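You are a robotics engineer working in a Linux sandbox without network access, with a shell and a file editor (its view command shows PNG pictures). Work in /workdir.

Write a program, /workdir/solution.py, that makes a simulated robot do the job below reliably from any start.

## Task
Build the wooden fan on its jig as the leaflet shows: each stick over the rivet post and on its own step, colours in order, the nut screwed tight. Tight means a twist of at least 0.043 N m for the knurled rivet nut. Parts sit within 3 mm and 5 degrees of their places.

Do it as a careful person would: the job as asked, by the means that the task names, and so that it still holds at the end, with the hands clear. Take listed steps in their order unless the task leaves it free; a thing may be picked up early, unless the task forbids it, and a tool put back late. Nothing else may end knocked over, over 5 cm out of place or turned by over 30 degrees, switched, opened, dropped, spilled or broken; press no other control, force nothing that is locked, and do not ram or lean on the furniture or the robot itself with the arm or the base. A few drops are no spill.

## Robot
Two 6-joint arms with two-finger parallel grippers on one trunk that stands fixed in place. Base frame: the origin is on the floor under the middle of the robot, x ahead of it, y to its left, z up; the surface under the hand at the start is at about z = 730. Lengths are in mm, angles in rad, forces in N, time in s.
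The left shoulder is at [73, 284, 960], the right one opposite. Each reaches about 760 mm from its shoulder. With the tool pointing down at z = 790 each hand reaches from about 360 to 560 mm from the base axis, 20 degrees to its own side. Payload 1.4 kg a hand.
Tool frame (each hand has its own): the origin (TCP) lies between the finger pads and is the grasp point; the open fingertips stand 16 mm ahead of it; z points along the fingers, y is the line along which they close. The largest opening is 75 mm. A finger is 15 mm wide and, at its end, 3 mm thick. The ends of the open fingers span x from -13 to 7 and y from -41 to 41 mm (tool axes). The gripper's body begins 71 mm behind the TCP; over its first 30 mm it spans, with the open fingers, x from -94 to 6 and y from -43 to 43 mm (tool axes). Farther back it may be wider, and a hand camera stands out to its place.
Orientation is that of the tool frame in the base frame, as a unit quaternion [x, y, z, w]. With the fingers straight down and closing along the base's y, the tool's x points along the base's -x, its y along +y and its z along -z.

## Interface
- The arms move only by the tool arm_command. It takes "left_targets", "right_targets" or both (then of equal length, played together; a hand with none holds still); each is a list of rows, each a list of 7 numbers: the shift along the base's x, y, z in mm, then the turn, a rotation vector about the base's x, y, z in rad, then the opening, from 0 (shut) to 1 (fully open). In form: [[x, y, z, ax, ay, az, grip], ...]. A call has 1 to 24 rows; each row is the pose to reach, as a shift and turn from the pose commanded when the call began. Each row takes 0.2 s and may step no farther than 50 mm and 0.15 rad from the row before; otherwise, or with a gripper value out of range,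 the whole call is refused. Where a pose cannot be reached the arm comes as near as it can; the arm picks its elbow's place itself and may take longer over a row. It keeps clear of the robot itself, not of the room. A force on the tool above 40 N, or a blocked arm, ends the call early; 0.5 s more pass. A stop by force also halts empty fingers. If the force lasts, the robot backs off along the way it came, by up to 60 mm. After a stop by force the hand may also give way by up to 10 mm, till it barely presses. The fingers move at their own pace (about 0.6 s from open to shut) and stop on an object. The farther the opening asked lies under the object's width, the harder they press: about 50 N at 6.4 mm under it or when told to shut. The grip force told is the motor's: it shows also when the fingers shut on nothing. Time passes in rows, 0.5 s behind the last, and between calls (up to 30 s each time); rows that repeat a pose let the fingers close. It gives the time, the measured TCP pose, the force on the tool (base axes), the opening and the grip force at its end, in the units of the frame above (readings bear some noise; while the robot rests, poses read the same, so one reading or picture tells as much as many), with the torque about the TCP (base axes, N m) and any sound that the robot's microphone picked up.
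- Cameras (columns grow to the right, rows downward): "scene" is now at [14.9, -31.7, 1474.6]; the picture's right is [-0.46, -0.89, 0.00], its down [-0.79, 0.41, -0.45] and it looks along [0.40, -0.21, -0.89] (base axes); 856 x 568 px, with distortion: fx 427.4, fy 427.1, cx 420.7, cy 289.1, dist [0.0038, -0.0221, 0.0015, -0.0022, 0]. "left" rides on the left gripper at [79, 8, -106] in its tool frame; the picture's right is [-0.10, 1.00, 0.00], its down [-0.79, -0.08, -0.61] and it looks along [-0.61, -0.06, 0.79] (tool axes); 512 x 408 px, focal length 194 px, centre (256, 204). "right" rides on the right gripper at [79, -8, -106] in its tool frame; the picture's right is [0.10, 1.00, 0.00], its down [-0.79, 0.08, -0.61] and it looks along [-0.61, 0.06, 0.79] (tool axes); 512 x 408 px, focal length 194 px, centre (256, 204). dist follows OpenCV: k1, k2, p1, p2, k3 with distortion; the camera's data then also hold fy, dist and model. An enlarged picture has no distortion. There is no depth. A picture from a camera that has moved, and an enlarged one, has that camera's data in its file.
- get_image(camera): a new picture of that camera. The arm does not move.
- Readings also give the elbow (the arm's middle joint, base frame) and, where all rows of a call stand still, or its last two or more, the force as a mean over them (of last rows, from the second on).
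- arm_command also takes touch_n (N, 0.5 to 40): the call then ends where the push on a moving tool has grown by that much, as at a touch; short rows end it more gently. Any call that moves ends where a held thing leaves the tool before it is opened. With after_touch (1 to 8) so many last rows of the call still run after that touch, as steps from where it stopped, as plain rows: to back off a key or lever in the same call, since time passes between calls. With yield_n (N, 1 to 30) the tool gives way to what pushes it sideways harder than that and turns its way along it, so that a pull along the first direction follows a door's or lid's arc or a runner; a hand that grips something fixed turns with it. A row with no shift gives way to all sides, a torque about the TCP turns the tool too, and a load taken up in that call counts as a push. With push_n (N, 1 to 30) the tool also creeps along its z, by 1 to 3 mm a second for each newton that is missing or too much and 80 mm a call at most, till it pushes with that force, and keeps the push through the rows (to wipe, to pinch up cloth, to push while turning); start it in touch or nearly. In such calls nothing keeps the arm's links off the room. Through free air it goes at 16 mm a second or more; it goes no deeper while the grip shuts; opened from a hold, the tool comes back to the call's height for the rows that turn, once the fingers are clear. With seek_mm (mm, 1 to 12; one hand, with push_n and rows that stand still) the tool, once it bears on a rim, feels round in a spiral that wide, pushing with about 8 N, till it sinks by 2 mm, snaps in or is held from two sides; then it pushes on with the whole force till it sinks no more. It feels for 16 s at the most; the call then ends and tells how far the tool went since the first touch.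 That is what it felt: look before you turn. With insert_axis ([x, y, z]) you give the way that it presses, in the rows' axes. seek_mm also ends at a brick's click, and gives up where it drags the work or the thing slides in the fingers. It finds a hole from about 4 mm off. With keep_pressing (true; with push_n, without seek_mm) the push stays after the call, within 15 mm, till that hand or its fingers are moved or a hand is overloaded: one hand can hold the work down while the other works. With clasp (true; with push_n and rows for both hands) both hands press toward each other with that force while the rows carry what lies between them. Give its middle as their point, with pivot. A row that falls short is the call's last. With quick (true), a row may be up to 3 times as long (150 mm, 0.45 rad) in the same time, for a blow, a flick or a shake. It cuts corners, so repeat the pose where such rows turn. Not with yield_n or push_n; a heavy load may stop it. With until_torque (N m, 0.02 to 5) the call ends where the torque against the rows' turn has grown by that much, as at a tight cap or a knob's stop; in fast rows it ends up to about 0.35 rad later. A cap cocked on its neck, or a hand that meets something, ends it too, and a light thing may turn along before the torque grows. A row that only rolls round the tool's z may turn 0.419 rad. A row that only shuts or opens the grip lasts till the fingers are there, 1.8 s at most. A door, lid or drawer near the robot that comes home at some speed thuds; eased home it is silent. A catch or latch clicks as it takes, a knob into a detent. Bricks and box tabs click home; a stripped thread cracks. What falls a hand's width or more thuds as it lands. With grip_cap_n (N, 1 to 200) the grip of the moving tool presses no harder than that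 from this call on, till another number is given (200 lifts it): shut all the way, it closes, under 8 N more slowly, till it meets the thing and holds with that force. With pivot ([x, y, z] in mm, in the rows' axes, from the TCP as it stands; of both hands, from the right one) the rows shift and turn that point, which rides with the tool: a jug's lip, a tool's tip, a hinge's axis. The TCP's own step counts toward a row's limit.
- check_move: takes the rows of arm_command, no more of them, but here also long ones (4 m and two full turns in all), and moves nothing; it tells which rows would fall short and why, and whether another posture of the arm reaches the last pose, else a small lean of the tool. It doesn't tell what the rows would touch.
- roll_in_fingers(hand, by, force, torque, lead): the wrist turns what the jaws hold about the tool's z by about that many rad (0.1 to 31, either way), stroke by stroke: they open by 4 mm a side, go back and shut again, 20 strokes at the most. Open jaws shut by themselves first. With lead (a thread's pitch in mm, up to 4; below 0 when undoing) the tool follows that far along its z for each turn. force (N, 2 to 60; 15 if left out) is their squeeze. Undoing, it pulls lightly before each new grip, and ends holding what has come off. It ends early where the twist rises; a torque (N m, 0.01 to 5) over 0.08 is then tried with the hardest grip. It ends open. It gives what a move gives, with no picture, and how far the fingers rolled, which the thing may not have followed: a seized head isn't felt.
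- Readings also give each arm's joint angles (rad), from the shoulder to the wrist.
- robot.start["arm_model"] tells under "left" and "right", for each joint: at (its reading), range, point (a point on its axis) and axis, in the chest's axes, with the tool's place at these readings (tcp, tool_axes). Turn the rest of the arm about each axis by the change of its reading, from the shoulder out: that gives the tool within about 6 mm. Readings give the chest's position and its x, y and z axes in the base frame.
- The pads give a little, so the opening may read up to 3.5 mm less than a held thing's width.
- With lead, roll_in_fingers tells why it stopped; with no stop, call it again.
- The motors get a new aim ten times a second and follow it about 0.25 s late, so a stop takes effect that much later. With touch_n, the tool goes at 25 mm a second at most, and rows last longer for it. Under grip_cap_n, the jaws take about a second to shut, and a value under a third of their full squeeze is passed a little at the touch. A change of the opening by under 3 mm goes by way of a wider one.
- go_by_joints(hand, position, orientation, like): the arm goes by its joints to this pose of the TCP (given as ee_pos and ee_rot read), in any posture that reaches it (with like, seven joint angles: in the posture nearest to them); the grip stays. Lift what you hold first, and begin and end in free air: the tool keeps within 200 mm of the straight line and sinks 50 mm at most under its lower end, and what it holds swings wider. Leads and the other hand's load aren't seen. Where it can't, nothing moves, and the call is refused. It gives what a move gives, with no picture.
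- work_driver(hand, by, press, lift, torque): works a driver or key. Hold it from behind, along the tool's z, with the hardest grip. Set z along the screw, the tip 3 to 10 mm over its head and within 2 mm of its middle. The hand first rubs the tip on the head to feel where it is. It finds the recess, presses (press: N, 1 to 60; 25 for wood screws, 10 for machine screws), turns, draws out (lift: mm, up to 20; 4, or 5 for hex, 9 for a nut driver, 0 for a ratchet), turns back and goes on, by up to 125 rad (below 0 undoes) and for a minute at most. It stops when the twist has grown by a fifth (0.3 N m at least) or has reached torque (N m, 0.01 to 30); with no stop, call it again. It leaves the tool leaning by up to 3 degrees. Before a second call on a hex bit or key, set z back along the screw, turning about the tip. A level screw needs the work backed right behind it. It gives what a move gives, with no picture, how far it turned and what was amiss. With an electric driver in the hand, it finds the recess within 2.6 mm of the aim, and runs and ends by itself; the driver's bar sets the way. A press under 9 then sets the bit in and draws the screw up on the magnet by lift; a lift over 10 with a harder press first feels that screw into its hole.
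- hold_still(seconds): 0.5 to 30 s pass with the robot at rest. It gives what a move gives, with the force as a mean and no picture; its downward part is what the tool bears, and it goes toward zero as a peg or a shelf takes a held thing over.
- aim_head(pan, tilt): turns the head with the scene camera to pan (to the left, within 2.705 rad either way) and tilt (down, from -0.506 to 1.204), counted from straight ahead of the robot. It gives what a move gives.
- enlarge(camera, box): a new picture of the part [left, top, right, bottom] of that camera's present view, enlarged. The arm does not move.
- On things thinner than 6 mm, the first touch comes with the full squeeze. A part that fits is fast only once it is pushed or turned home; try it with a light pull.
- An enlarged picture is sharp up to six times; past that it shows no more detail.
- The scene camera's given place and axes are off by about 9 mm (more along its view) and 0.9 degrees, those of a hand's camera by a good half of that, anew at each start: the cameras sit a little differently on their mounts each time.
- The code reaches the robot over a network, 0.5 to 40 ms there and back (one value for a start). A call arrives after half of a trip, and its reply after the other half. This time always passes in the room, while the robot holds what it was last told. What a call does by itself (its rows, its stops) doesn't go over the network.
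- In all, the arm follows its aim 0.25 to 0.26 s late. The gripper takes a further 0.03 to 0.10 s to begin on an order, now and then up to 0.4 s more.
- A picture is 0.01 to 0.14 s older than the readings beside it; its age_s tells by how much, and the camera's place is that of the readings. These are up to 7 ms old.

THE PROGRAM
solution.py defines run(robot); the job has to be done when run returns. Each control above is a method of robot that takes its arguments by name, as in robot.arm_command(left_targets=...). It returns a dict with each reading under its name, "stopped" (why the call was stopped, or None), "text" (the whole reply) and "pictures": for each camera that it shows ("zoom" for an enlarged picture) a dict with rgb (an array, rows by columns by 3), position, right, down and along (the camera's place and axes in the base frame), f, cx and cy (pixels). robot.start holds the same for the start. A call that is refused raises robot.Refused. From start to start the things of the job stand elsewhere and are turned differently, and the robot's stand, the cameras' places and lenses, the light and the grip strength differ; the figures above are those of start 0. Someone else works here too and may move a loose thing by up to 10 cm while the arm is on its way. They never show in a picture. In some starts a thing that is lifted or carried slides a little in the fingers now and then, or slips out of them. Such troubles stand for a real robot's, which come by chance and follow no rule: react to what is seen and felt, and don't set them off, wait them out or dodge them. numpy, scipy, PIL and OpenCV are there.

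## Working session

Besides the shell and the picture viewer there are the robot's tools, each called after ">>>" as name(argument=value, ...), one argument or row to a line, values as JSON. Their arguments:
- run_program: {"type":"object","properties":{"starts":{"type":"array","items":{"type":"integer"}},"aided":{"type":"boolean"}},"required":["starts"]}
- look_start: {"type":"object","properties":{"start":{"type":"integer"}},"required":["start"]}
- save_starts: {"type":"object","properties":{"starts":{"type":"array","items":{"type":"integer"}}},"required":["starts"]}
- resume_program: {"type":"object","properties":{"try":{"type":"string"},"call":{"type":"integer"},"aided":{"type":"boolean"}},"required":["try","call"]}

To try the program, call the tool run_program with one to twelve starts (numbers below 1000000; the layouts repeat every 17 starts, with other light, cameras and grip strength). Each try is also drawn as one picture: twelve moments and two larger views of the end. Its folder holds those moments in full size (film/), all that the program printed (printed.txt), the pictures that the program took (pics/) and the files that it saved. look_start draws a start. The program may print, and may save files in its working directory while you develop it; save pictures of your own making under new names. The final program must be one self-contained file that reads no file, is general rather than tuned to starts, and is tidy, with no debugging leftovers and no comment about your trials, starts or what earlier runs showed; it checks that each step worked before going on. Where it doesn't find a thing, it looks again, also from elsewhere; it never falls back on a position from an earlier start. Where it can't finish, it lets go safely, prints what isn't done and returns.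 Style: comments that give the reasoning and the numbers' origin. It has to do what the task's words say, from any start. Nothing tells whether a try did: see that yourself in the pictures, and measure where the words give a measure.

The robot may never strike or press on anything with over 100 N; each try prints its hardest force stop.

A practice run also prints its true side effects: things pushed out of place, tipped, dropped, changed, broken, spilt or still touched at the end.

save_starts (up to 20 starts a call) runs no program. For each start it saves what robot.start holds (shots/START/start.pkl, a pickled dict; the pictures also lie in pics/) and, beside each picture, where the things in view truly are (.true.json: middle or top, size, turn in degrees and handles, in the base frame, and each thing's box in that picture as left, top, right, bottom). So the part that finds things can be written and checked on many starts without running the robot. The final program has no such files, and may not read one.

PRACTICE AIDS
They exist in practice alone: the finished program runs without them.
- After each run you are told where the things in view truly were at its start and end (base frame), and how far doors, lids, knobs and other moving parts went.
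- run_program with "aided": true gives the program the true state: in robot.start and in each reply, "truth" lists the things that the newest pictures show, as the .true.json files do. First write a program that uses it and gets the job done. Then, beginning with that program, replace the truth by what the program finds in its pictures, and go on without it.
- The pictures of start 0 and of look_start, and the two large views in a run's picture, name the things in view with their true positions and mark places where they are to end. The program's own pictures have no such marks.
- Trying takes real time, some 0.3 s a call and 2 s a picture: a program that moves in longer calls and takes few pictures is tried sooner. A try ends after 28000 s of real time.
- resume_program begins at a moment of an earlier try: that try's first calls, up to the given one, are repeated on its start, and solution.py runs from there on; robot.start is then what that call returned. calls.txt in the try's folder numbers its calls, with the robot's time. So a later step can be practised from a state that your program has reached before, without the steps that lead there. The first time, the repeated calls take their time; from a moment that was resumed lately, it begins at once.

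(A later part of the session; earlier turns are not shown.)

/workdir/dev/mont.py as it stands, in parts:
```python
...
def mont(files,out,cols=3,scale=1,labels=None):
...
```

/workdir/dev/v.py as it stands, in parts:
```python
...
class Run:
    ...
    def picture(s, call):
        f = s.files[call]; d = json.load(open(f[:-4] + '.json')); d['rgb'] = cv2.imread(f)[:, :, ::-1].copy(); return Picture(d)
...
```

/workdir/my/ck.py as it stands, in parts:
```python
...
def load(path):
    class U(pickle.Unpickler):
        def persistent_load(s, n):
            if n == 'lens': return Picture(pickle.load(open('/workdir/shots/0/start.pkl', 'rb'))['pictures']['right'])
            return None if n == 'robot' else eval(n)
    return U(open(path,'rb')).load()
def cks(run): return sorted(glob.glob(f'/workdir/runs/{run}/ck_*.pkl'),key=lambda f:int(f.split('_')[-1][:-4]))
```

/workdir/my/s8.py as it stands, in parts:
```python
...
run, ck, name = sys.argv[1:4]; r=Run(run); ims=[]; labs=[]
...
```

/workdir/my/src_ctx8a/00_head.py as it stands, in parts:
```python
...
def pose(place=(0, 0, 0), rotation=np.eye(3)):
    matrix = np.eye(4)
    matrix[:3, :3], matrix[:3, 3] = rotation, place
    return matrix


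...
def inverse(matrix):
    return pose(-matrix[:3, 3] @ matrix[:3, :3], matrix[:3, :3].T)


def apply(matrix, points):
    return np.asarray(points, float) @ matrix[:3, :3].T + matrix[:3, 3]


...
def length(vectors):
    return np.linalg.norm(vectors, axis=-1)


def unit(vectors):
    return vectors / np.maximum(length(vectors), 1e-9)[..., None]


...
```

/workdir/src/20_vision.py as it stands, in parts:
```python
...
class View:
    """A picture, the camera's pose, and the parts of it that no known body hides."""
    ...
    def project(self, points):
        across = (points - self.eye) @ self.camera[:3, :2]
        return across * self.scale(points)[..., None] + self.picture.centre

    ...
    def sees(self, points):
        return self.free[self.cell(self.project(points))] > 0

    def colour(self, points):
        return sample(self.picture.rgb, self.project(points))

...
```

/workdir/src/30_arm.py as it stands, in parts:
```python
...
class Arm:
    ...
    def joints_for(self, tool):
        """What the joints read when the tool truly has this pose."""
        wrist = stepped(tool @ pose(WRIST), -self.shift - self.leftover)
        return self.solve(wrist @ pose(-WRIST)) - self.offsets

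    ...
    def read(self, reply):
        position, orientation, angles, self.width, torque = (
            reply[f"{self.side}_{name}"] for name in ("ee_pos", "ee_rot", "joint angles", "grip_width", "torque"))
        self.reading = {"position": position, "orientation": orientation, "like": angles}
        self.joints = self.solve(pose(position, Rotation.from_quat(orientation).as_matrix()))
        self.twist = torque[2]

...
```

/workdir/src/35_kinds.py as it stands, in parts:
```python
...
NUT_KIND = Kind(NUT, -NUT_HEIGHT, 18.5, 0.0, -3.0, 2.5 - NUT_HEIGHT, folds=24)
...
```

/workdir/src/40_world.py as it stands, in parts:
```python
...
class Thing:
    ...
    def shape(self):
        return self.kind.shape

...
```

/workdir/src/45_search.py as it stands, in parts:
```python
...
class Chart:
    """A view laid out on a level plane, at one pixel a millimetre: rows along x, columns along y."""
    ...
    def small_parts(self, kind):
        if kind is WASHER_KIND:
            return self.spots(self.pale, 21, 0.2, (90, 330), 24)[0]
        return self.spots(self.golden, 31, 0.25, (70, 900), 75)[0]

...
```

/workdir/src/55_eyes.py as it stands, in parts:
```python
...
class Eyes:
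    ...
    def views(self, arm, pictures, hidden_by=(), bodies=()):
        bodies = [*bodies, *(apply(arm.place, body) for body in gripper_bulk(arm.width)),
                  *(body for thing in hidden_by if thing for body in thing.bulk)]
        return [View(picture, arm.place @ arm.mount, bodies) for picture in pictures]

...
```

```bash
cd /workdir; cat src/70_job.py; cat dev/wrap.py dev/drop.py my/ck.py my/s8.py
```

```text
# ------------------------------------------------------------------------------------------
# The job, in the leaflet's order.
# ------------------------------------------------------------------------------------------

HALF_FAN = ["guard", "red", "orange", "yellow", "green", "blue"]
# Where a hand goes to look round: its x, how far inward of its shoulder, its z, its yaw inward and
# its pitch (degrees). It goes outward only as far as the room is known to be free.
LOOKOUTS = [(330, 0, 975, 0, 12), (310, 170, 975, 20, 12), (270, 20, 960, 0, -15),
            (250, 240, 940, 0, -15), (270, -200, 960, -35, 0), (400, 90, 930, 0, 14),
            (380, 280, 920, 0, 14), (380, -150, 930, -30, 12), (300, 90, 900, -25, 0), (300, 200, 900, 45, 0)]
SETBACKS = 12  # for one part, before giving up


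def leaflet():
    """The name of each part in turn, with the poses on the jig that all count as its place."""
    top = STEP_HEIGHTS[-1] - GUARD_KIND.bottom
    steps = [("post", -SOCKET_DEPTH, 0), ("washer", WASHER_HEIGHT, 0)]
    steps += [(name, height - KINDS[name].bottom, angle)
              for name, height, angle in zip(HALF_FAN + HALF_FAN[::-1], STEP_HEIGHTS, STEP_ANGLES)]
    steps += [("washer", top + WASHER_HEIGHT, 0), ("nut", POST_TOP + NUT_HEIGHT + 0.5, 0)]
    return [(name, np.array([level(z * Z, yaw + more) for more in
                             np.linspace(0, 2 * np.pi, KINDS[name].folds, endpoint=False)]))
            for name, z, yaw in steps]


class Job(Hands):
    def __init__(self, robot):
        super().__init__(robot)
        self.steps, self.tight = leaflet(), False
        self.working, self.table = self.arms[0], None
        self.direct = False  # whether the part in hand was taken so that it can go straight to its place
        self.vain_rounds = 0

    @property
    def to_do(self):
        return self.steps[len(self.fitted()):]

    def lacking(self, name):
        held = sum(bool(arm.held) and arm.held.name == name for arm in self.arms)
        return sum(other == name for other, _ in self.to_do) - held - len(self.loose(name))

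    def missing(self):
        return {name for name in KINDS if self.lacking(name) > 0} | ({"jig"} - {
            thing.name for thing in self.world.things})

    def needed(self):
        return {"jig", *(name for name, _ in self.to_do[:1])}

    def use(self, arm):
        if self.working is not arm:
            self.working.travel(self.working.rest, 900)
        self.working = arm

    def look_round(self, setbacks):
        """Looks from place to place till each arm knows its errors and nothing is missing."""
        lookouts = [(arm, *lookout) for pair in range(0, len(LOOKOUTS), 2) for arm in self.arms[::-1]
                    for lookout in LOOKOUTS[pair:pair + 2]]
        first, last = self.table is None, self.working
        if not first:  # what has gone missing is most likely near where the hand was at work
            lookouts.sort(key=lambda lookout: length((self.lookout(*lookout) - last.place)[:2, 3])
                          + 200 * (lookout[0] is not last))
        for count, (arm, *lookout) in enumerate(lookouts, 1):
            self.use(arm)
            arm.opening = 0 if arm.calibrated else OPENING
            # Each new round looks a little differently.
            arm.travel(self.lookout(arm, *lookout) @ level(yaw=0.25 * np.sin(setbacks)), 900)
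            if not arm.calibrated:
                self.calibrate(arm)
            if arm.calibrated:
                self.search(arm, self.missing(), count > 4 or not first)
            for name in COLOURS:
                if self.lacking(name) < 0:  # the one known nearest to the newest has been moved there
                    *older, newest = self.loose(name)
                    self.world.forget(min(older or [newest], key=lambda old: length((old.pose - newest.pose)[:3, 3])))
            if first and self.world.things:
                self.mark_out()
            if not self.missing() and all(arm.calibrated for arm in self.arms) and (count >= 4 or not first):
                break
        if self.missing() & self.needed() or first and self.missing():
            self.vain_rounds += 1
            raise Trouble("not found: " + ", ".join(sorted(self.missing())))
        self.vain_rounds = 0
        if first:
            self.table = self.mark_out()

    def lookout(self, arm, x, inward, z, yaw, pitch):
        inward = max(inward, min(130 - arm.room, 0))
        return hand([x, arm.base[1] - arm.sign * inward, z], -arm.sign * yaw * DEGREE, pitch * DEGREE)

    def mark_out(self):
        """The table reaches at least as far as the things on it, and so does the free room.

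        Each arm is to rest folded up high, and turned as far outward as that room allows.
        """
        corners = np.vstack([apply(*obstacle) for obstacle in self.obstacles()])[:, :2]
        for arm in self.arms:
            arm.room = np.max(arm.sign * (corners[:, 1] - arm.base[1]))
            # The folded hand stands 300 mm out from the swing axis.
            swing = arm.sign * np.arcsin(np.clip(arm.room / 300, 0, 0.85))
            arm.rest = hand(arm.base + turn(swing * Z) @ [200, 0, 30], swing)
        return corners.min(axis=0) - 15, corners.max(axis=0)

    def obstacles(self, but=None):
        obstacles = [(thing.place, thing.kind.corners) for thing in self.world.things if thing is not but]
        if self.jig in self.world.things:
            obstacles += [(self.jig.pose @ level(yaw=angle), step) for angle, step in zip(STEP_ANGLES, STEPS)]
        return obstacles + [(place, RACK) for place in self.racks]

    def plan_for(self, thing, goals):
        obstacles = self.obstacles(thing)
        if isinstance(thing.kind, Toppled):
            upright = thing.kind.upright
            spots = free_spots(upright, obstacles, self.table)
            costs = taking(self.arms, upright, spots, obstacles).min(axis=(0, 2))
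            spots = spots[costs <= costs.min() + 0.5] @ pose(upright.bottom * Z)
            stood = np.array([level(yaw=yaw) @ thing.kind.stood for yaw in np.arange(0, 360, 20) * DEGREE])
            goals = (inverse(self.jig.pose) @ spots[:, None] @ stood).reshape(-1, 4, 4)
        return plan(self.arms, thing, goals, self.jig.pose, obstacles, self.table)

    def choose(self):
        """Of two like parts, takes one that lies in the way, else the one that leaves the easier work."""
        name, goals = self.to_do[0]
        later, choices = [goals for other, goals in self.to_do[1:] if other == name], []
        for thing in [thing for thing in self.loose(name) if thing.strayed or thing.times_laid] or self.loose(name):
            cost, *way = self.plan_for(thing, goals)
            cost += sum(min(self.plan_for(other, then)[0], 100) for then in later
                        for other in self.loose(name) if other is not thing)
            choices.append((cost, thing, *way))
        return min(choices, key=lambda choice: choice[0])

    def make_room(self, part, setbacks):
        """Drags a part toward the side where a finger has the more room; the sides take turns in a tie."""
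        obstacles = self.obstacles(part)
        costs = taking(self.arms, part.kind, part.pose, obstacles) + 2 * part.kind.costs
        arm, grip = np.unravel_index(np.argmin(costs), costs.shape)
        tool, sides = part.pose @ part.kind.grips[grip], (-1, 1)[::(-1) ** (setbacks % 2)]
        side = max(sides, key=lambda side: finger_room(
            part, tool, np.array([[0, side * 22, TIP]]), obstacles).min(initial=20))
        self.use(self.arms[arm])
        self.drag(self.working, part, part.kind.grips[grip], side * unit(tool[:3, 1] * (X + Y)))

    def fetch(self, setbacks):
        cost, part, arm, grip, goal, direct = self.choose()
        if cost == np.inf:
            self.world.forget(part)  # it may have been seen amiss
            raise Trouble(f"neither arm can bring the {part.name} to its place")
        if self.hemmed_in and part.strayed:
            return self.make_room(part, setbacks)
        self.direct = direct and not isinstance(part.kind, Toppled)
        self.use(arm)
        self.pick(arm, part, grip)
        if self.direct:
            self.deliver(arm, goal)
        elif direct:
            self.lay_down(arm, self.jig.pose @ goal)
            self.world.forget(part)  # a new look tells how it has come to stand
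        else:
            self.lay_down(arm, goal)

    def deliver(self, arm, goal):
        {POST_KIND: self.seat_post, NUT_KIND: self.start_nut}.get(arm.held.kind, self.thread)(arm, goal)
        self.checked = False
        self.let_go(arm, goal, self.jig)

    def put_aside(self, arm):
        """Lays the held part where it is easiest to take up again, else where it came from."""
        part, obstacles = arm.held, self.obstacles(arm.held)
        spots = free_spots(part.kind, obstacles, self.table)
        tools = spots @ inverse(part.pose)
        costs = (strain(arm, tools) + bumping(tools, obstacles)
                 + taking(self.arms, part.kind, spots, obstacles).min(axis=(0, 2)))
        self.lay_down(arm, spots[np.argmin(costs)] if np.isfinite(costs).any() else part.came_from)

    def check(self):
        """The last part must lie within the task's 3 mm and 5 degrees, with a margin, in some view."""
        part, views = self.fitted()[-1], viewpoints(self.arms, self.jig.pose)
        if length((self.working.place - self.jig.pose)[:2, 3]) < 60 and self.working.place[2, 3] < 880:
            views.insert(0, (self.working, None))
        for arm, tool in views:
            if tool is not None:
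                self.use(arm)
                arm.travel(tool, CRUISE)
                self.see_jig(arm, 8)
            step = self.offset(arm, part)
            if step is not None and length(step[:2]) < 2.5 and abs(step[2]) < 3 and abs(step[5]) < 4 * DEGREE:
                self.checked = True
                return
        self.checked = True
        self.lose(part)

    def advance(self, setbacks):
        """Does the next thing, whatever state the last one has left."""
        holding = next((arm for arm in self.arms if arm.held), None)
        if self.table is None or self.missing() & self.needed():
            self.look_round(setbacks)
        elif holding:
            self.use(holding)
            goals = self.to_do[0][1]
            costs = strain(holding, self.aim(holding, goals))
            if self.direct and setbacks % 3 and costs.min() < 4 * HANDOVER:
                self.deliver(holding, goals[np.argmin(costs)])
            else:
                self.put_aside(holding)
        elif not self.checked:
            self.check()
        elif self.to_do:
            self.fetch(setbacks)
        else:
            nut = self.fitted()[-1]
            arm, *stroke = best_stroke(self.arms, self.jig.pose @ level(nut.pose[2, 3] * Z))
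            self.use(arm)
            self.tighten(arm, nut, *stroke)
            self.tight = True

    def withdraw(self):
        """After a setback: finds out whether the part is still held, and lifts the hand clear."""
        arm = self.working
        if arm.held:
            arm.set_fingers(0)
            if not self.holds(arm, arm.held.kind):
                self.world.forget(arm.held)
                arm.held = None
        if not arm.held:
            arm.set_fingers(min(arm.width + 8, OPENING))
        arm.move(raised(arm.place, max(CRUISE + 25 - arm.place[2, 3], 1)), 8)
        self.attempt(arm.regain)

    def work(self):
        """Goes on till the nut is tight, or till one step has cost too much."""
        (moves, setbacks), went_well = np.zeros((2, len(self.steps) + 1), int), True
        while not self.tight and setbacks.max() <= SETBACKS and moves.max() <= 4 * SETBACKS and self.vain_rounds < 2:
            went_well = (went_well or self.attempt(self.withdraw)) and self.attempt(
                self.advance, setbacks[len(self.fitted())])
            moves[len(self.fitted())] += 1
            setbacks[len(self.fitted())] += not went_well

    def attempt(self, action, *arguments):
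        try:
            action(*arguments)
        except (Trouble, self.working.robot.Refused) as trouble:
            print(f"Setback: {trouble}.")
            return False
        return True

    def leave(self, arm):
        """Sets down whatever the hand still holds, and takes it clear."""
        self.use(arm)
        self.withdraw()
        if arm.held:
            self.attempt(self.put_aside, arm)
        arm.travel(arm.rest, 900)


def run(robot):
    job = Job(robot)
    for arm in job.arms:
        job.attempt(arm.regain)
        job.attempt(arm.travel, arm.rest, 940)
    job.work()
    for arm in job.arms:
        if arm is job.working or arm.held:
            job.attempt(job.leave, arm)
    if not job.tight:
        print("Not done: " + ", ".join([f"fit the {name}" for name, _ in job.to_do] + ["tighten the nut."]))


# ================= development wrapper (not part of the final program) =================
import zlib, pickle, time, os, json, traceback
np.set_printoptions(precision=2, suppress=True, linewidth=200)
_LOG = open('log.txt', 'w'); _FITS = []; _PECKS = []; _STATE = dict(t=0.0, calls=0, pic=0)
def log(*a):
    print(f"[{_STATE['t']:6.1f} c{_STATE['calls']}]", *a, file=_LOG, flush=True)
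def dg(s): return np.r_[s[:3], s[3:] / DEGREE]
class _Robot:
    def __init__(s, r): s._r = r; s.start = r.start; s.Refused = r.Refused
    def __getattr__(s, n):
        if n.startswith('__'): raise AttributeError(n)
        def f(**kw):
            r = getattr(s._r, n)(**kw); _STATE['calls'] += 1; _STATE['t'] = r.get('time_s', _STATE['t']); _STATE['last'] = r if 'right_wrist_force' in r else _STATE.get('last')
            if n not in ('arm_command', 'enlarge', 'get_image') or r.get('stopped') or 'reach' in r['text'] or 'sound' in r['text'] or 'heard' in r['text'] or 'short' in r['text']:
                log('CALL', n, {k: v for k, v in kw.items() if 'targets' not in k}, ' | '.join(l for l in r['text'].split('\n') if not l.startswith(('left_', 'right_', 'chest', 'time_s', 'head'))))
            return r
        return f
def overlay(view, shape, place, label=''):
    im = (np.clip((view.picture.rgb[:, :, ::-1] / 255) ** .75 * 1.1, 0, 1) * 255).astype(np.uint8).copy()
    px = view.draw(shape, place)[1]; ok = view.free[view.cell(px)] > 0
    for u in px[ok]: cv2.circle(im, (int(round(u[0])), int(round(u[1]))), 0 if view.picture.focal < 300 else 1, (255, 0, 255), -1)
    cv2.putText(im, label, (4, 400), 0, .5, (0, 0, 255), 1, cv2.LINE_AA); return im
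_best_fit = best_fit
def best_fit(views, shape, place, prior, radius, yaws=(0.0,), *a, **kw):
    t = time.process_time(); fit = _best_fit(views, shape, place, prior, radius, yaws, *a, **kw); n = len(_FITS)
    name = {id(k.shape): s for s, k in globals().items() if isinstance(k, Kind)}.get(id(shape), 'other').replace('_KIND', ''); tag = 'jig' if name == 'other' and shape.lines and np.ptp(shape.lines[0][:, 0]) > 100 else name
    log(f'  fit{n} {tag} q={fit.quality:.2f} n={fit.count} r={radius:.0f}', dg(fit.step), f'{time.process_time() - t:.2f}s')
    _FITS.append(dict(name=name, tag=tag, shape=None if name != 'other' else [l.astype(np.float32) for l in shape.lines], bodies=shape.bodies if name == 'other' else None, place=place, prior=prior, radius=radius, yaws=yaws, step=fit.step, q=fit.quality,
                      views=[(v.picture.number, v.camera, zlib.compress(np.packbits(v.free).tobytes())) for v in views]))
    return fit
_pic_init = Picture.__init__
def _pi(s, data):
    _pic_init(s, data); s.number = _STATE['calls']
Picture.__init__ = _pi
def _traced(cls, name, after=None):
    f = getattr(cls, name)
    def g(s, *a, **kw):
        if not after: log(name, *[getattr(x, 'name', getattr(x, 'side', '')) for x in a])
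        r = f(s, *a, **kw)
        if after: after(s, a, r)
        return r
    setattr(cls, name, g)
_traced(Arm, 'settle', lambda s, a, r: log('  settle miss(read)', dg(step_between(a[0], s.place)), 'dq', (s.joints - s.joints_for(a[0])) * 1e3, s.led * 1e3) or _PECKS.append((s.side, s.joints, s.solve(s.sent), s.joints_for(a[0]), np.sign(s.led), s.joints_for(raised(a[0], 20)))))
_make_up = Arm.make_up
def _mu(s, tool):
    m = step_between(tool, s.place)[:3]; _make_up(s, tool); log('  make_up', m, '->', step_between(tool, s.place)[:3])
Arm.make_up = _mu
_traced(Arm, 'sink', lambda s, a, r: log('  sink miss(read)', dg(step_between(a[0], s.place)), 'F', _STATE['last'][s.side + '_wrist_force']))
_traced(Arm, 'set_fingers', lambda s, a, r: log('  fingers', a[0], '->', s.width, _STATE['last'][s.side + '_gripper_force']))
_traced(World, 'learn', lambda s, a, r: log('    learn', a[1].name, a[1].pose[:3, 3], round(yaw_of(a[1].pose) / DEGREE, 1), 'off', a[0].offsets / DEGREE, 'left', dg(a[0].leftover)))
_trouble = Trouble.__init__
def _tr(s, *a):
    log('TROUBLE', *a); _STATE['lost'] = _STATE.get('lost', 0) + ('not found' in a[0]); _trouble(s, *a)
Trouble.__init__ = _tr
for _n in ('pick', 'let_go', 'arrive', 'engage', 'lay_down', 'start_nut', 'tighten'): _traced(Hands, _n)
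for _n in ('look_round', 'withdraw', 'put_aside', 'leave'): _traced(Job, _n)
_traced(Hands, 'miss', lambda s, a, r: log('  MISS', dg(r)))
_traced(Hands, 'see_held', lambda s, a, r: log('  in hand', dg(step_between(DOWN, a[0].held.pose)), a[0].width))
_traced(Hands, 'see_post', lambda s, a, r: log('  post', r.step[:2], round(r.quality, 2), r.count))
_traced(Hands, 'offset', lambda s, a, r: log('OFFSET', a[1].name, None if r is None else dg(r), a[1].pose[2, 3]))
_traced(Eyes, 'calibrate', lambda s, a, r: log('CAL', a[0].side, a[0].calibrated, a[0].mount[:3, 3]))
_traced(Eyes, 'search', lambda s, a, r: log('SEARCHED', a[0].side, a[0].place[:3, 3], 'missing', sorted(s.missing()), [(t.name + '*' * (t.kind.folds == 1), t.pose[:3, 3].round().astype(int).tolist()) for t in s.world.things if t.name in SMALL_PARTS and not t.carrier]))
_traced(Arm, 'swing', lambda s, a, r: log('  swing', round(a[2] / DEGREE), round(a[3] / DEGREE), 'twist', s.twist, 'w', s.width, 'F', _STATE['last'][s.side + '_wrist_force'], 'miss', dg(step_between(a[0] @ level(yaw=a[3]) @ a[1], s.place))))
_traced(Job, 'choose', lambda s, a, r: log('PLAN', len(s.to_do), f'{r[0]:.1f}', r[1].name, r[1].pose[:3, 3], r[2].side, dg(step_between(DOWN, r[3]))[3:], r[4][:3, 3], round(yaw_of(r[4]) / DEGREE), r[5]))
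_advance = Job.advance
def _adv(s, n):
    if _STATE['calls'] > 1200: raise KeyboardInterrupt
    checkpoint(s, f'fitted {len(s.fitted())} setbacks {n}'); _advance(s, n)
Job.advance = _adv
_panorama = Arm.panorama
def _pano(s):
    p = _panorama(s); cv2.imwrite(f'pano{p.number}.jpg', np.clip(p.rgb[:, :, ::-1], 0, 255).astype(np.uint8), [cv2.IMWRITE_JPEG_QUALITY, 96])
    json.dump(dict(f=float(p.focal), cx=float(p.centre[0] + .5), cy=float(p.centre[1] + .5)), open(f'pano{p.number}.json', 'w')); return p
Arm.panorama = _pano
class _Pickler(pickle.Pickler):
    def persistent_id(s, o):
        if isinstance(o, _Robot): return 'robot'
        if isinstance(o, Picture): return 'lens'
        if isinstance(o, (Kind, Shape)):
            for n, k in globals().items():
                if n == 'TOPPLED':
                    for nn, kk in k.items():
                        if kk is o or kk.shape is o: return f'TOPPLED["{nn}"]' + ('' if kk is o else '.shape')
                if n.endswith('_KIND') and (k is o or k.shape is o): return n + ('' if k is o else '.shape')
        if isinstance(o, type) and o.__name__ in ('Job', 'Arm', 'World', 'Thing'): return o.__name__
def checkpoint(job, tag=''):
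    _Pickler(open(f"ck_{_STATE['calls']}.pkl", 'wb')).dump(job); log('CHECKPOINT', tag)
def restore(robot, path):
    class U(pickle.Unpickler):
        def persistent_load(s, n):
            if n == 'lens': return Picture(pickle.load(open('/workdir/shots/0/start.pkl', 'rb'))['pictures']['right'])
            return robot if n == 'robot' else eval(n)
    _STATE['calls'] = int(path.split('_')[-1][:-4]); job = U(open(path, 'rb')).load()
    job.steps = leaflet(); job.last_turns = getattr(job, 'last_turns', 0.0)
    if not hasattr(job.arms[0], 'shift'):
        for a in job.arms: a.shift = np.zeros(6)
        old = job.world.doubt; keep = np.r_[0:6, 12:18, 18:24, 30:36, 36:len(old) + 12]
        job.world.doubt = np.zeros((len(old) + 12,) * 2); job.world.doubt[np.ix_(keep, keep)] = old
    for a in job.arms: a.read(robot.start)
    return job
def finish(robot, path):
    job = restore(robot, path); job.work()
    for arm in job.arms:
        if arm is job.working or arm.held: job.attempt(job.leave, arm)
    print('tight' if job.tight else 'NOT DONE'); return job
_run = globals().get('run')
def run(robot):
    try: (globals().get('main') or _run)(_Robot(robot))
    except KeyboardInterrupt: print('dev stop')
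    except Exception: log(traceback.format_exc()); print(traceback.format_exc()[-150:])
    finally: pickle.dump(_FITS, open('fits.pkl', 'wb')); pickle.dump(_PECKS, open('pecks.pkl', 'wb'))
_START = int(os.getcwd().split('start')[-1].split('/')[0]) if 'start' in os.getcwd() else -1
_DROPS = {154: ('post', 0.5), 167: ('post', 1.0), 164: ('post', 0.8), 169: ('nut', 0.2), 165: ('nut', 0.3)}
_arrive = Hands.arrive
def _drop(s, arm, mouth):
    if _START in _DROPS and _DROPS[_START][0] == arm.held.name:
        share = _DROPS.pop(_START)[1]; end = s.aim(arm, pose(40 * X) @ mouth); start = arm.place
        tool = stepped(start, share * step_between(start, end)); tool[2, 3] = s.cruise(arm)
        arm.travel(tool @ pose(rotation=turn(0.3 * X)), s.cruise(arm)); arm.set_fingers(40); log('FORCED DROP at', arm.place[:3, 3]); print('forced drop')
        raise Trouble('dev drop')
    _arrive(s, arm, mouth)
Hands.arrive = _drop
import sys; _a=sys.argv; sys.argv=['x']; exec(open('/workdir/dev/v.py').read().split("if __name__")[0]); sys.argv=_a
def load(path):
    class U(pickle.Unpickler):
        def persistent_load(s, n):
            if n == 'lens': return Picture(pickle.load(open('/workdir/shots/0/start.pkl', 'rb'))['pictures']['right'])
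            return None if n == 'robot' else eval(n)
    return U(open(path,'rb')).load()
def cks(run): return sorted(glob.glob(f'/workdir/runs/{run}/ck_*.pkl'),key=lambda f:int(f.split('_')[-1][:-4]))
exec(open('/workdir/my/ck.py').read()); import time
run, ck, name = sys.argv[1:4]; r=Run(run); ims=[]; labs=[]
_bf=best_fit; ALL=[]
def best_fit(views, shape, *a, **k):
    f=_bf(views, shape, *a, **k); ALL.append((f,views)); return f
for c in map(int, sys.argv[4:]):
    job=load(f'{r.dir}/ck_{ck}.pkl'); job.handled={name}
    cam=[d['views'][0][1] for d in r.fits if d['views'][0][0]==c][-1]
    side=[l for l in open(r.dir+'/log.txt') if f'c{c}] SEARCHED' in l][0].split('SEARCHED ')[1].split()[0]
    arm=job.arms[side=='right']; arm.joints=arm.joints_for(cam@inverse(arm.mount)); arm.seen_at=arm.joints; arm.width=0
    pic=r.picture(c); chart=Chart(job.views(arm,[pic])[0]); t=time.time(); out=[]
    for kind in (KINDS[name], TOPPLED.get(name)):
        if kind is None: continue
        ALL.clear(); job.find_small_parts(arm,pic,chart,name,kind)
        best=sorted(ALL,key=lambda f:-f[0].quality)[:4]
        print(c, 'lying' if kind.folds==1 else 'up', len(ALL), [(round(f.quality,2), f.count, f.pose[:3,3].round().astype(int).tolist(), round(yaw_of(f.pose)/DEGREE)) for f,_ in best], 'found', [(t.kind.folds,t.pose[:3,3].round().tolist()) for t in job.loose(name)], f'{time.time()-t:.1f}s')
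        if best:
            f,v=best[0]; im=overlay(v[0],f.shape,f.pose); u=v[0].project(f.pose[:3,3]).astype(int); u=np.clip(u,110,np.array(im.shape[1::-1])-110)
            ims.append(cv2.resize(im[u[1]-90:u[1]+90,u[0]-110:u[0]+110],(512,408))); labs.append(f'{c} {f.quality:.2f}')
        for t_ in job.loose(name): job.world.forget(t_)
mont(ims,'/workdir/my/m.png',4,0.6,labs)
```

```bash
cd /workdir; cat dev/v.py; cat dev/build.sh; cat my/dry.py; cat my/p1.py; cat my/p2.py; cat dev/seed.py
```

```text
"""viewer: v.py RUN cols scale items...   items: c43 (picture of call 43), c40-50, f12 (fit overlay), f12-15"""
import zlib, sys, glob, json, pickle, re, os
sys.path.insert(0, '/workdir/dev')
from mont import mont
exec(''.join(open(f).read() for f in sorted(glob.glob('/workdir/src/*.py'))))
np.set_printoptions(precision=2, suppress=True, linewidth=200)
src = open('/workdir/dev/wrap.py').read(); exec(src[src.index('def overlay'):src.index('_best_fit =')]); exec(src[src.index('def dg'):src.index('class _Robot')])
class Run:
    def __init__(s, name):
        s.dir = glob.glob(f'/workdir/runs/{name}')[0]
        s.fits = pickle.load(open(s.dir + '/fits.pkl', 'rb')) if os.path.exists(s.dir + '/fits.pkl') else []
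        fs = sorted(glob.glob(s.dir + '/pics/*zoom.png'), key=lambda f: int(f.split('/')[-1].split('_')[0]))
        calls = [int(l.split()[0].rstrip(':.')) for l in open(s.dir + '/calls.txt') if 'enlarge' in l]
        s.files = dict(zip(calls[::-1], fs[::-1]))
        s.files.update({int(f.split('pano')[-1][:-4]): f for f in glob.glob(s.dir + '/pano*.jpg')})
    def picture(s, call):
        f = s.files[call]; d = json.load(open(f[:-4] + '.json')); d['rgb'] = cv2.imread(f)[:, :, ::-1].copy(); return Picture(d)
    def fit(s, n):
        d = s.fits[n]; vs = []
        for num, cam, free in d['views']:
            v = View(s.picture(num), cam); v.free = np.unpackbits(np.frombuffer(zlib.decompress(free), np.uint8) if isinstance(free, bytes) else free).reshape(v.free.shape); vs.append(v)
        return vs, (Shape(d['shape'], d.get('bodies') or (), spacing=.8) if d['name'] == 'other' else globals()[d['name'] + '_KIND'].shape), d
if __name__ == '__main__':
    ims, lab = [], []; r = Run(sys.argv[1])
    for a in sys.argv[4:]:
        if a[0] not in 'cf': r = Run(a); continue
        lo, hi = int(a[1:].split('-')[0]), int(a[1:].split('-')[-1])
        for n in range(lo, hi + 1):
            if a[0] == 'c':
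                if n in r.files: ims.append((np.clip((cv2.imread(r.files[n]) / 255) ** .75 * 1.1, 0, 1) * 255).astype(np.uint8)); lab.append(f'c{n}')
            elif n < len(r.fits):
                vs, sh, d = r.fit(n); ims.append(overlay(vs[0], sh, stepped(d['place'], d['step']), f"{d['name']} q={d['q']:.2f}")); lab.append(f"f{n} c{d['views'][0][0]}")
    mont(ims, '/workdir/my/m.png', int(sys.argv[2]), float(sys.argv[3]), lab)
#!/bin/bash
# build.sh [dev files...]: no args = clean build
cd /workdir; cat src/*.py > solution.py; for f in "$@"; do cat dev/$f.py >> solution.py; done; python3 -m py_compile solution.py
import sys, os, pickle, types; os.chdir('/tmp'); exec(open('/workdir/solution.py').read()); exec(open('/workdir/dev/seed.py').read())
rng=np.random.default_rng(int(sys.argv[2]) if sys.argv[2:] else 0)
class Fake:
    class Refused(Exception): pass
    def __init__(s):
        s.start=pickle.load(open('/workdir/shots/0/start.pkl','rb')); s.st=dict(s.start); s.job=None
        s.cmd={h:pose(s.start[h+'_ee_pos'],Rotation.from_quat(s.start[h+'_ee_rot']).as_matrix()) for h in('left','right')}
    def reply(s,h):
        p=s.cmd[h]; s.st[h+'_ee_pos']=(p[:3,3]+[0,0,rng.uniform(0,14)]).tolist(); s.st[h+'_ee_rot']=Rotation.from_matrix(p[:3,:3]).as_quat().tolist(); s.st.update(stopped=None,text=''); s.st[h+'_torque']=[0,0,.2]; return dict(s.st)
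    def arm_command(s,**k):
        h='left' if 'left_targets' in k else 'right'; rows=np.array(k[h+'_targets']); assert len(rows)<=24
        d=np.diff(np.vstack([np.zeros(7),rows]),axis=0); assert length(d[:,:3]).max()<50
        s.cmd[h]=stepped(s.cmd[h],rows[-1,:6]); s.st[h+'_grip_width']=max(75*rows[-1,6], s.w); return s.reply(h)
    def go_by_joints(s,hand,**k): return s.reply(hand)
f=Fake(); f.w=0; job=Job(_Robot(f)); lay=int(sys.argv[1]); seed(job,lay)
Arm.photograph=lambda *a,**k: None; Eyes.locate=lambda *a,**k: True; Eyes.views=lambda *a,**k: None
mk=lambda p,q=1: types.SimpleNamespace(pose=p,quality=q,count=50,step=np.zeros(6))
Eyes.measure=lambda s,arm,t,*a,**k: mk(t.place@pose(Z*(9 if t.carrier is arm and rng.random()<.15 else 0)), rng.choice([1,1,.65]))
def best_fit(v,sh,p,*a,**k): return mk(p,rng.choice([1,1,1,.3]))
Hands.holds=lambda *a: True
def _lr(s,n):
    for nm in s.missing(): s.world.put(Thing(nm,KINDS[nm]),level([300,-150,TABLE-KINDS[nm].bottom],-1.57),np.eye(6))
Job.look_round=_lr
t=job.loose('post')[0]; job.world.forget(t); job.world.put(Thing('post',TOPPLED['post']),job.jig.pose@level([30,20,0],2.0),np.eye(6))
Arm.read0=Arm.read
def rd(s,r):
    s.read0(r); s.joints=s.solve(s.forward(s.joints)); 
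for a in job.arms: a.regain()
Arm.lead=(lambda L: lambda s,j: 0.3*L(s,j))(Arm.lead)
job.work(); job.leave(job.working); print('tight',job.tight,len(job.fitted()),_STATE['calls'])
import sys; sys.path.insert(0,'/workdir/dev')
from v import *
import time
class R: pass
exec(open('/workdir/dev/seed.py').read())
r=R(); r.start=pickle.load(open('/workdir/shots/0/start.pkl','rb'))
def desc(g): 
    y=abs(yaw_of(g@DOWN))>1; return ('R' if y else '')+('' if abs(g[2,2])>.9999 else f"({np.degrees(np.arcsin(g[0,2]))*(-1 if y else 1):.0f},{np.degrees(np.arcsin(g[2,1])):.0f})")
t0=time.time()
for s in (map(int,sys.argv[1:]) if sys.argv[1:] else range(17)):
    job=Job(r); seed(job,s); out=[]
    while job.to_do and job.loose(job.to_do[0][0]) and len(out)<30:
        cost,t,a,g,e,d=job.choose(); cost=job.plan_for(t,job.to_do[0][1])[0]
        out.append(f"{t.name[:2]}{a.side[0].upper()}{cost:.0f}{desc(g) if t.kind.folds==1 or t.name=='nut' else ''}"+('' if d else f'>{e[0,3]:.0f},{e[1,3]:.0f},{yaw_of(e)/DEGREE:.0f}'))
        if t.name=='nut': out.append(f'y{yaw_of(t.pose@g@DOWN)/DEGREE:.0f}')
        t.pose=e
        if d: t.carrier=job.jig
    a,g,f,l=best_stroke(job.arms,job.jig.pose@level(55*Z)); out.append(f'| {a.side} {desc(g)} {f/DEGREE:.0f} {l/DEGREE:.0f}')
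    print(s,' '.join(out))
print(time.time()-t0)
exec(open('/workdir/my/p1.py').read().split('t0=time')[0])
rng=np.random.default_rng(1)
for name,lay in (('post',0),('post',4),('post',7),('nut',0),('nut',13)):
  for k in range(4):
    job=Job(r); seed(job,lay); t=job.loose(name)[0]; job.world.forget(t)
    if name=='nut':
        for nm,goals in job.steps[:-1]:
            x=job.loose(nm)[0]; job.world.forget(x); job.world.put(x,goals[0],np.eye(6)); x.carrier=job.jig
    t=Thing(name,TOPPLED[name]); p=job.jig.pose@level([rng.uniform(-10,60),rng.uniform(-60,60),0],rng.uniform(0,6.3)) if name=='post' else level([rng.uniform(250,330),job.jig.pose[1,3]+rng.uniform(-100,100),TABLE],rng.uniform(0,6.3))
    job.world.put(t,p,np.eye(6)); out=[]; t0=time.time()
    for _ in range(3):
        cost,t,a,g,e,d=job.choose(0); e2=job.jig.pose@e if d else e
        out.append(f"{a.side[0]} {cost:.1f} {desc(g)} {d} {e2[:3,3].round()} yaw {yaw_of(e2)/DEGREE:.0f}")
        if d: tool=e2@g; out.append(f'TCP {tool[:3,3].round()} dir {tool[:3,2].round(2)} q {a.solve(tool).round(2)}'); break
        t.pose=e; t.times_laid+=1
    print(name,lay,p[:2,3].round(),round(yaw_of(p)/DEGREE),'|',' | '.join(out),f'{time.time()-t0:.1f}s',flush=True)

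NUTS = {0: (207, -411), 2: (457, -437), 3: (178, -205), 6: (535, -160), 7: (369, -272), 9: (640, -270), 10: (330, -264), 13: (322, -88), 11: (305, -735)}
def seed(job, layout):
    things = [(n, p) for n, p in pickle.load(open('/workdir/my/layouts.pkl', 'rb'))[layout] if n != 'nut']
    if layout in NUTS: things.append(('nut', level([*NUTS[layout], 744])))
    for name, place in things:
        t = job.jig if name == 'jig' else Thing(name, KINDS[name])
        job.world.put(t, place, doubt(3, .3, .1, 1.5))
        if name in COLOURS: job.racks.append(place)
    job.table = job.mark_out()
```

```bash
cd /workdir; python3 - <<'E'
s=open('my/ck.py').read()
s=s.replace("    return U(open(path,'rb')).load()","""    job=U(open(path,'rb')).load()
    for a in job.arms: a.shunned=getattr(a,'shunned',[])
    for t in job.world.things: t.__dict__.pop('shape',None); t.strayed=getattr(t,'strayed',False)
    job.hemmed_in=getattr(job,'hemmed_in',False); job.slips=getattr(job,'slips',0)
    return job""")
open('my/ck.py','w').write(s)
E
time python3 my/s8.py 033_start167 299 nut 20 79 93 137 253; cp my/m.png my/m1.png; time python3 my/s8.py 033_start154 124 post 138 152 166 180
```

```text
20 up 17 [(np.float64(0.73), 212, [727, -405, 732], 9), (np.float64(0.67), 212, [508, -24, 760], -2), (np.float64(0.65), 212, [493, 1, 758], 4), (np.float64(0.63), 212, [267, -304, 731], 7)] found [] 0.6s
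20 lying 102 [(np.float64(0.84), 95, [266, -303, 723], -42), (np.float64(0.84), 95, [266, -304, 723], -42), (np.float64(0.83), 86, [261, -302, 736], 140), (np.float64(0.83), 86, [483, -163, 770], 135)] found [(1, [265.0, -303.0, 730.0]), (1, [502.0, -153.0, 747.0])] 9.2s
79 up 9 [(np.float64(0.65), 212, [251, -303, 730], -6), (np.float64(0.61), 212, [409, -342, 737], -5), (np.float64(0.61), 212, [474, 18, 749], 5), (np.float64(0.59), 212, [511, -64, 753], -5)] found [] 0.3s
79 lying 54 [(np.float64(0.8), 92, [249, -302, 723], 141), (np.float64(0.78), 97, [466, 2, 749], -64), (np.float64(0.77), 97, [439, 16, 753], -129), (np.float64(0.75), 92, [252, -305, 727], -39)] found [(1, [249.0, -302.0, 730.0])] 5.2s
93 up 6 [(np.float64(0.63), 212, [249, -305, 743], 7), (np.float64(0.62), 212, [396, -212, 764], -3), (np.float64(0.54), 212, [468, -178, 762], -4), (np.float64(0.51), 212, [389, 335, 750], -2)] found [] 0.2s
93 lying 30 [(np.float64(0.92), 97, [247, -294, 739], 139), (np.float64(0.89), 122, [252, -298, 739], -41), (np.float64(0.89), 44, [474, -159, 742], 78), (np.float64(0.89), 122, [252, -298, 739], -41)] found [(1, [252.0, -298.0, 739.0])] 2.9s
137 up 10 [(np.float64(0.62), 212, [251, -302, 740], 11), (np.float64(0.6), 212, [711, -168, 745], -2), (np.float64(0.58), 212, [467, -173, 759], 4), (np.float64(0.57), 212, [488, -142, 750], -13)] found [] 0.4s
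137 lying 60 [(np.float64(0.89), 92, [255, -305, 728], -41), (np.float64(0.85), 89, [250, -304, 732], 144), (np.float64(0.84), 83, [249, -302, 731], 142), (np.float64(0.81), 89, [255, -303, 725], -40)] found [(1, [254.0, -306.0, 730.0])] 5.7s
253 up 15 [(np.float64(0.68), 212, [247, -303, 745], 0), (np.float64(0.65), 212, [498, -97, 747], -6), (np.float64(0.65), 140, [533, 130, 753], -5), (np.float64(0.63), 212, [492, -5, 749], -4)] found [] 0.6s
253 lying 90 [(np.float64(0.89), 141, [251, -303, 736], -40), (np.float64(0.88), 107, [247, -298, 736], 139), (np.float64(0.82), 56, [395, -215, 746], -98), (np.float64(0.81), 110, [251, -310, 727], -50)] found [(1, [251.0, -302.0, 736.0])] 8.5s
138 up 7 [(np.float64(0.52), 223, [443, -138, 742], 31), (np.float64(0.51), 225, [359, 134, 743], 49), (np.float64(0.5), 223, [439, -183, 720], 26), (np.float64(0.5), 223, [416, -206, 722], 56)] found [] 0.7s
138 lying 48 [(np.float64(0.88), 223, [360, 133, 738], -39), (np.float64(0.87), 223, [360, 133, 738], -39), (np.float64(0.79), 223, [363, 131, 735], -41), (np.float64(0.78), 223, [363, 131, 734], -41)] found [(1, [360.0, 132.0, 738.0])] 5.6s
152 up 5 [(np.float64(0.75), 40, [497, 309, 729], 74), (np.float64(0.67), 48, [522, 142, 741], 40), (np.float64(0.48), 224, [458, 134, 744], 0), (np.float64(0.48), 224, [358, 136, 737], 47)] found [] 0.5s
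152 lying 36 [(np.float64(0.84), 224, [364, 130, 730], -39), (np.float64(0.84), 224, [364, 130, 730], -39), (np.float64(0.78), 223, [362, 131, 737], -40), (np.float64(0.77), 219, [458, -127, 732], -55)] found [(1, [364.0, 130.0, 730.0])] 4.3s
166 up 2 [(np.float64(0.52), 185, [706, 187, 727], 40), (np.float64(0.52), 226, [360, 135, 735], 50)] found [] 0.2s
166 lying 12 [(np.float64(0.8), 223, [359, 133, 738], -39), (np.float64(0.8), 223, [359, 133, 738], -39), (np.float64(0.77), 223, [362, 131, 737], -40), (np.float64(0.76), 223, [362, 132, 731], -39)] found [(1, [359.0, 133.0, 738.0])] 1.5s
180 up 2 [(np.float64(0.48), 160, [535, 166, 725], -1), (np.float64(0.41), 226, [356, 141, 742], -4)] found [] 0.2s
180 lying 12 [(np.float64(0.83), 223, [361, 131, 738], -40), (np.float64(0.83), 223, [361, 131, 738], -40), (np.float64(0.83), 223, [360, 132, 739], -41), (np.float64(0.82), 224, [362, 130, 731], -40)] found [(1, [361.0, 131.0, 738.0])] 1.5s
real	0m32.676s
user	0m32.698s
sys	0m0.179s

real	0m13.944s
user	0m13.981s
sys	0m0.148s
```

```bash
cd /workdir; cat > my/s11.py <<'E'
exec(open('/workdir/my/ck.py').read())
r=Run('033_start167'); ims=[]
for c,p in ((20,[483,-163,770]),(93,[474,-159,742]),(79,[466,2,749]),(253,[395,-215,746]),(20,[266,-303,730]),(137,[255,-305,735])):
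    cam=[d['views'][0][1] for d in r.fits if d['views'][0][0]==c][-1]
    v=View(r.picture(c),cam); u=v.project(np.array(p,float)).astype(int); im=np.clip(v.picture.rgb[:,:,::-1],0,255).astype(np.uint8)
    u=np.clip(u,110,np.array(im.shape[1::-1])-110); ims.append(cv2.resize(im[u[1]-90:u[1]+90,u[0]-110:u[0]+110],(512,408)))
mont(ims,'/workdir/my/m.png',3,0.7,[str(i) for i in range(6)])
E
python3 my/s11.py
```

```text
(no output)
```

View /workdir/my/m.png

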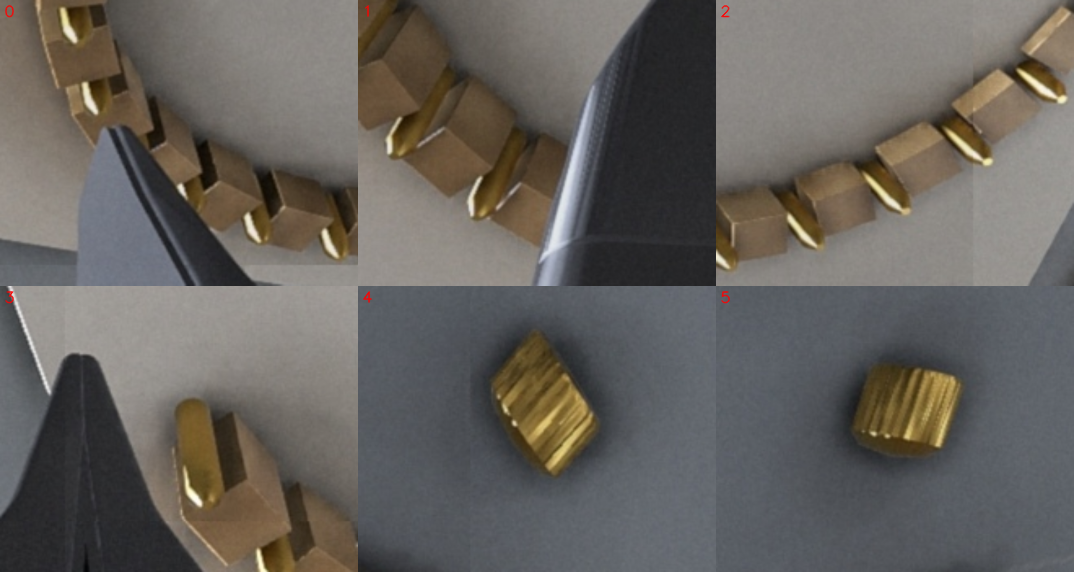

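```bash
cd /workdir; cat > my/s12.py <<'E'
exec(open('/workdir/my/ck.py').read()); import time
tot=np.zeros((2,3)); 
for d in sorted(glob.glob('/workdir/runs/03[23]_start*')):
    run=d.split('/')[-1]; r=Run(run); c=cks(run)
    if len(c)<2: continue
    job=load(c[1]); last=int(c[1].split('_')[-1][:-4])
    parts=[t for t in job.world.things if t.name in('post','nut')]; out=[]
    for f in sorted(glob.glob(d+'/pano*.jpg'),key=lambda f:int(f.split('pano')[-1][:-4])):
        n=int(f.split('pano')[-1][:-4])
        if n>last: continue
        cams=[x['views'][0][1] for x in r.fits if x['views'][0][0]==n]
        if not cams: continue
        side=[l for l in open(r.dir+'/log.txt') if f'c{n}] SEARCHED' in l][0].split('SEARCHED ')[1].split()[0]
        arm=job.arms[side=='right']; arm.joints=arm.joints_for(cams[-1]@inverse(arm.mount)); arm.width=0
        v=job.views(arm,[r.picture(n)])[0]; ch=Chart(v)
        points = ch.corner + np.moveaxis(np.indices((600, 840, 1)), 0, -1)[:, :, 0]
        tone = np.log(cv2.GaussianBlur(v.colour(points), (0, 0), 0.8) + 6)
        res=[]
        for g in (ch.golden, tone[...,:2].mean(axis=2)-tone[...,2]):
            ch.golden=g; cells=ch.small_parts(NUT_KIND); res.append((len(cells),[min([99]+[length((ch.corner[:2]+x)-t.pose[:2,3]) for x in cells]) for t in parts]))
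        for i,t in enumerate(parts):
            if v.sees(apply(t.pose,t.kind.corners)).all() and unit(v.eye-t.pose[:3,3])[2]>.5:
                a,b=res[0][1][i]<16,res[1][1][i]<16; tot[int(t.name=='nut')]+=[1,a,b]
                if a!=b or not a: out.append(f'c{n} {t.name} new {res[0][1][i]:.0f} old {res[1][1][i]:.0f}')
    print(run,out,flush=True)
print(tot)
E
grep -n golden my/src_ctx8a/*.py; time python3 my/s12.py
```

```text
my/src_ctx8a/45_search.py:43:        self.pale, self.golden = tone.min(axis=2), tone[..., :2].mean(axis=2) - tone[..., 2]
my/src_ctx8a/45_search.py:75:        return self.spots(self.golden, 31, 0.25, (70, 900), 75)[0]
032_start136 []
032_start137 []
032_start138 ['c48 post new 86 old 86']
032_start139 []
032_start140 ['c62 nut new 99 old 99']
032_start141 ['c48 nut new 21 old 21']
032_start142 ['c18 nut new 18 old 18']
032_start143 ['c62 nut new 99 old 99']
032_start144 []
032_start145 []
032_start147 []
032_start149 ['c32 post new 99 old 99']
033_start153 []
033_start154 []
033_start159 ['c20 nut new 77 old 77']
033_start160 ['c64 nut new 99 old 99']
033_start162 []
033_start163 ['c34 post new 99 old 99', 'c64 nut new 17 old 17']
033_start164 []
033_start165 []
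033_start166 ['c34 post new 99 old 99']
033_start167 ['c34 post new 99 old 99']
033_start168 ['c64 post new 99 old 99']
033_start169 []
[[71. 65. 65.]
 [67. 60. 60.]]
real	0m35.272s
user	0m35.175s
sys	0m0.999s
```

```bash
cd /workdir; grep -n -E "TROUBLE|SEARCHED|CHECKPOINT" runs/033_start159/log.txt | tail -32 | cut -c1-170; ls runs/033_start159/ck_* | tail -30 | xargs -n1 basename | tr '\n' ' '
```

```text
1350:[1487.7 c906] CHECKPOINT fitted 16 setbacks 3
1363:[1503.7 c915] TROUBLE the right arm fell short: stopped in row 20 (right hand): the held thing left the tool; the commanded pose is now the measured one
1367:[1507.5 c918] CHECKPOINT fitted 16 setbacks 4
1380:[1524.7 c927] TROUBLE the right arm fell short: stopped in row 23 (right hand): the held thing left the tool; the commanded pose is now the measured one
1384:[1528.8 c930] CHECKPOINT fitted 16 setbacks 5
1397:[1547.0 c939] TROUBLE the right arm fell short: stopped in row 24 (right hand): the held thing left the tool; the commanded pose is now the measured one
1401:[1551.0 c942] CHECKPOINT fitted 16 setbacks 6
1418:[1557.8 c947] TROUBLE the nut is not seen on the post
1422:[1562.4 c950] CHECKPOINT fitted 16 setbacks 7
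1428:[1562.4 c951] TROUBLE the jig is not where it was
1432:[1565.5 c954] CHECKPOINT fitted 16 setbacks 8
1434:[1568.9 c968] SEARCHED right [379.57 -20.52 917.89] missing ['jig'] []
1435:[1574.6 c982] SEARCHED right [299.99 -98.85 900.67] missing ['jig'] []
1436:[1579.5 c996] SEARCHED right [ 310.39 -128.84  976.87] missing ['jig'] []
1437:[1584.3 c1010] SEARCHED right [ 397.3  -210.49  925.57] missing ['jig'] []
1438:[1589.3 c1024] SEARCHED right [248.83 -61.66 937.13] missing ['jig'] []
1439:[1594.0 c1038] SEARCHED right [ 300.42 -209.05  900.9 ] missing ['jig'] []
1440:[1598.3 c1052] SEARCHED right [ 376.95 -299.32  925.61] missing ['jig'] []
1441:[1602.8 c1066] SEARCHED right [ 331.05 -299.46  977.52] missing ['jig'] []
1442:[1612.1 c1081] SEARCHED left [377.99  21.71 915.42] missing ['jig'] []
1443:[1621.4 c1096] SEARCHED right [ 269.43 -280.55  957.02] missing ['jig'] []
1444:[1626.1 c1110] SEARCHED right [ 270.1  -300.22  961.67] missing ['jig'] []
1445:[1635.7 c1125] SEARCHED left [296.28 100.47 897.71] missing ['jig'] []
1446:[1640.6 c1139] SEARCHED left [250.43  60.83 938.02] missing ['jig'] []
1447:[1645.3 c1153] SEARCHED left [309.91 129.64 978.12] missing ['jig'] []
1448:[1649.7 c1167] SEARCHED left [396.25 210.14 925.79] missing ['jig'] []
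1449:[1654.3 c1181] SEARCHED left [302.06 208.43 901.7 ] missing ['jig'] []
1450:[1659.3 c1195] SEARCHED left [329.91 298.33 975.25] missing ['jig'] []
1451:[1663.5 c1209] SEARCHED left [269.99 280.24 957.85] missing ['jig'] []
1452:[1668.5 c1223] SEARCHED left [380.41 344.05 929.14] missing ['jig'] []
1453:[1672.6 c1237] SEARCHED left [273.11 345.12 962.25] missing ['jig'] []
1454:[1672.6 c1237] TROUBLE not found: jig
ck_362.pkl ck_364.pkl ck_384.pkl ck_4.pkl ck_405.pkl ck_407.pkl ck_433.pkl ck_435.pkl ck_459.pkl ck_461.pkl ck_483.pkl ck_485.pkl ck_501.pkl ck_510.pkl ck_538.pkl ck_559.pkl ck_561.pkl ck_581.pkl ck_583.pkl ck_606.pkl ck_608.pkl ck_64.pkl ck_737.pkl ck_797.pkl ck_906.pkl ck_918.pkl ck_930.pkl ck_942.pkl ck_950.pkl ck_954.pkl 
```

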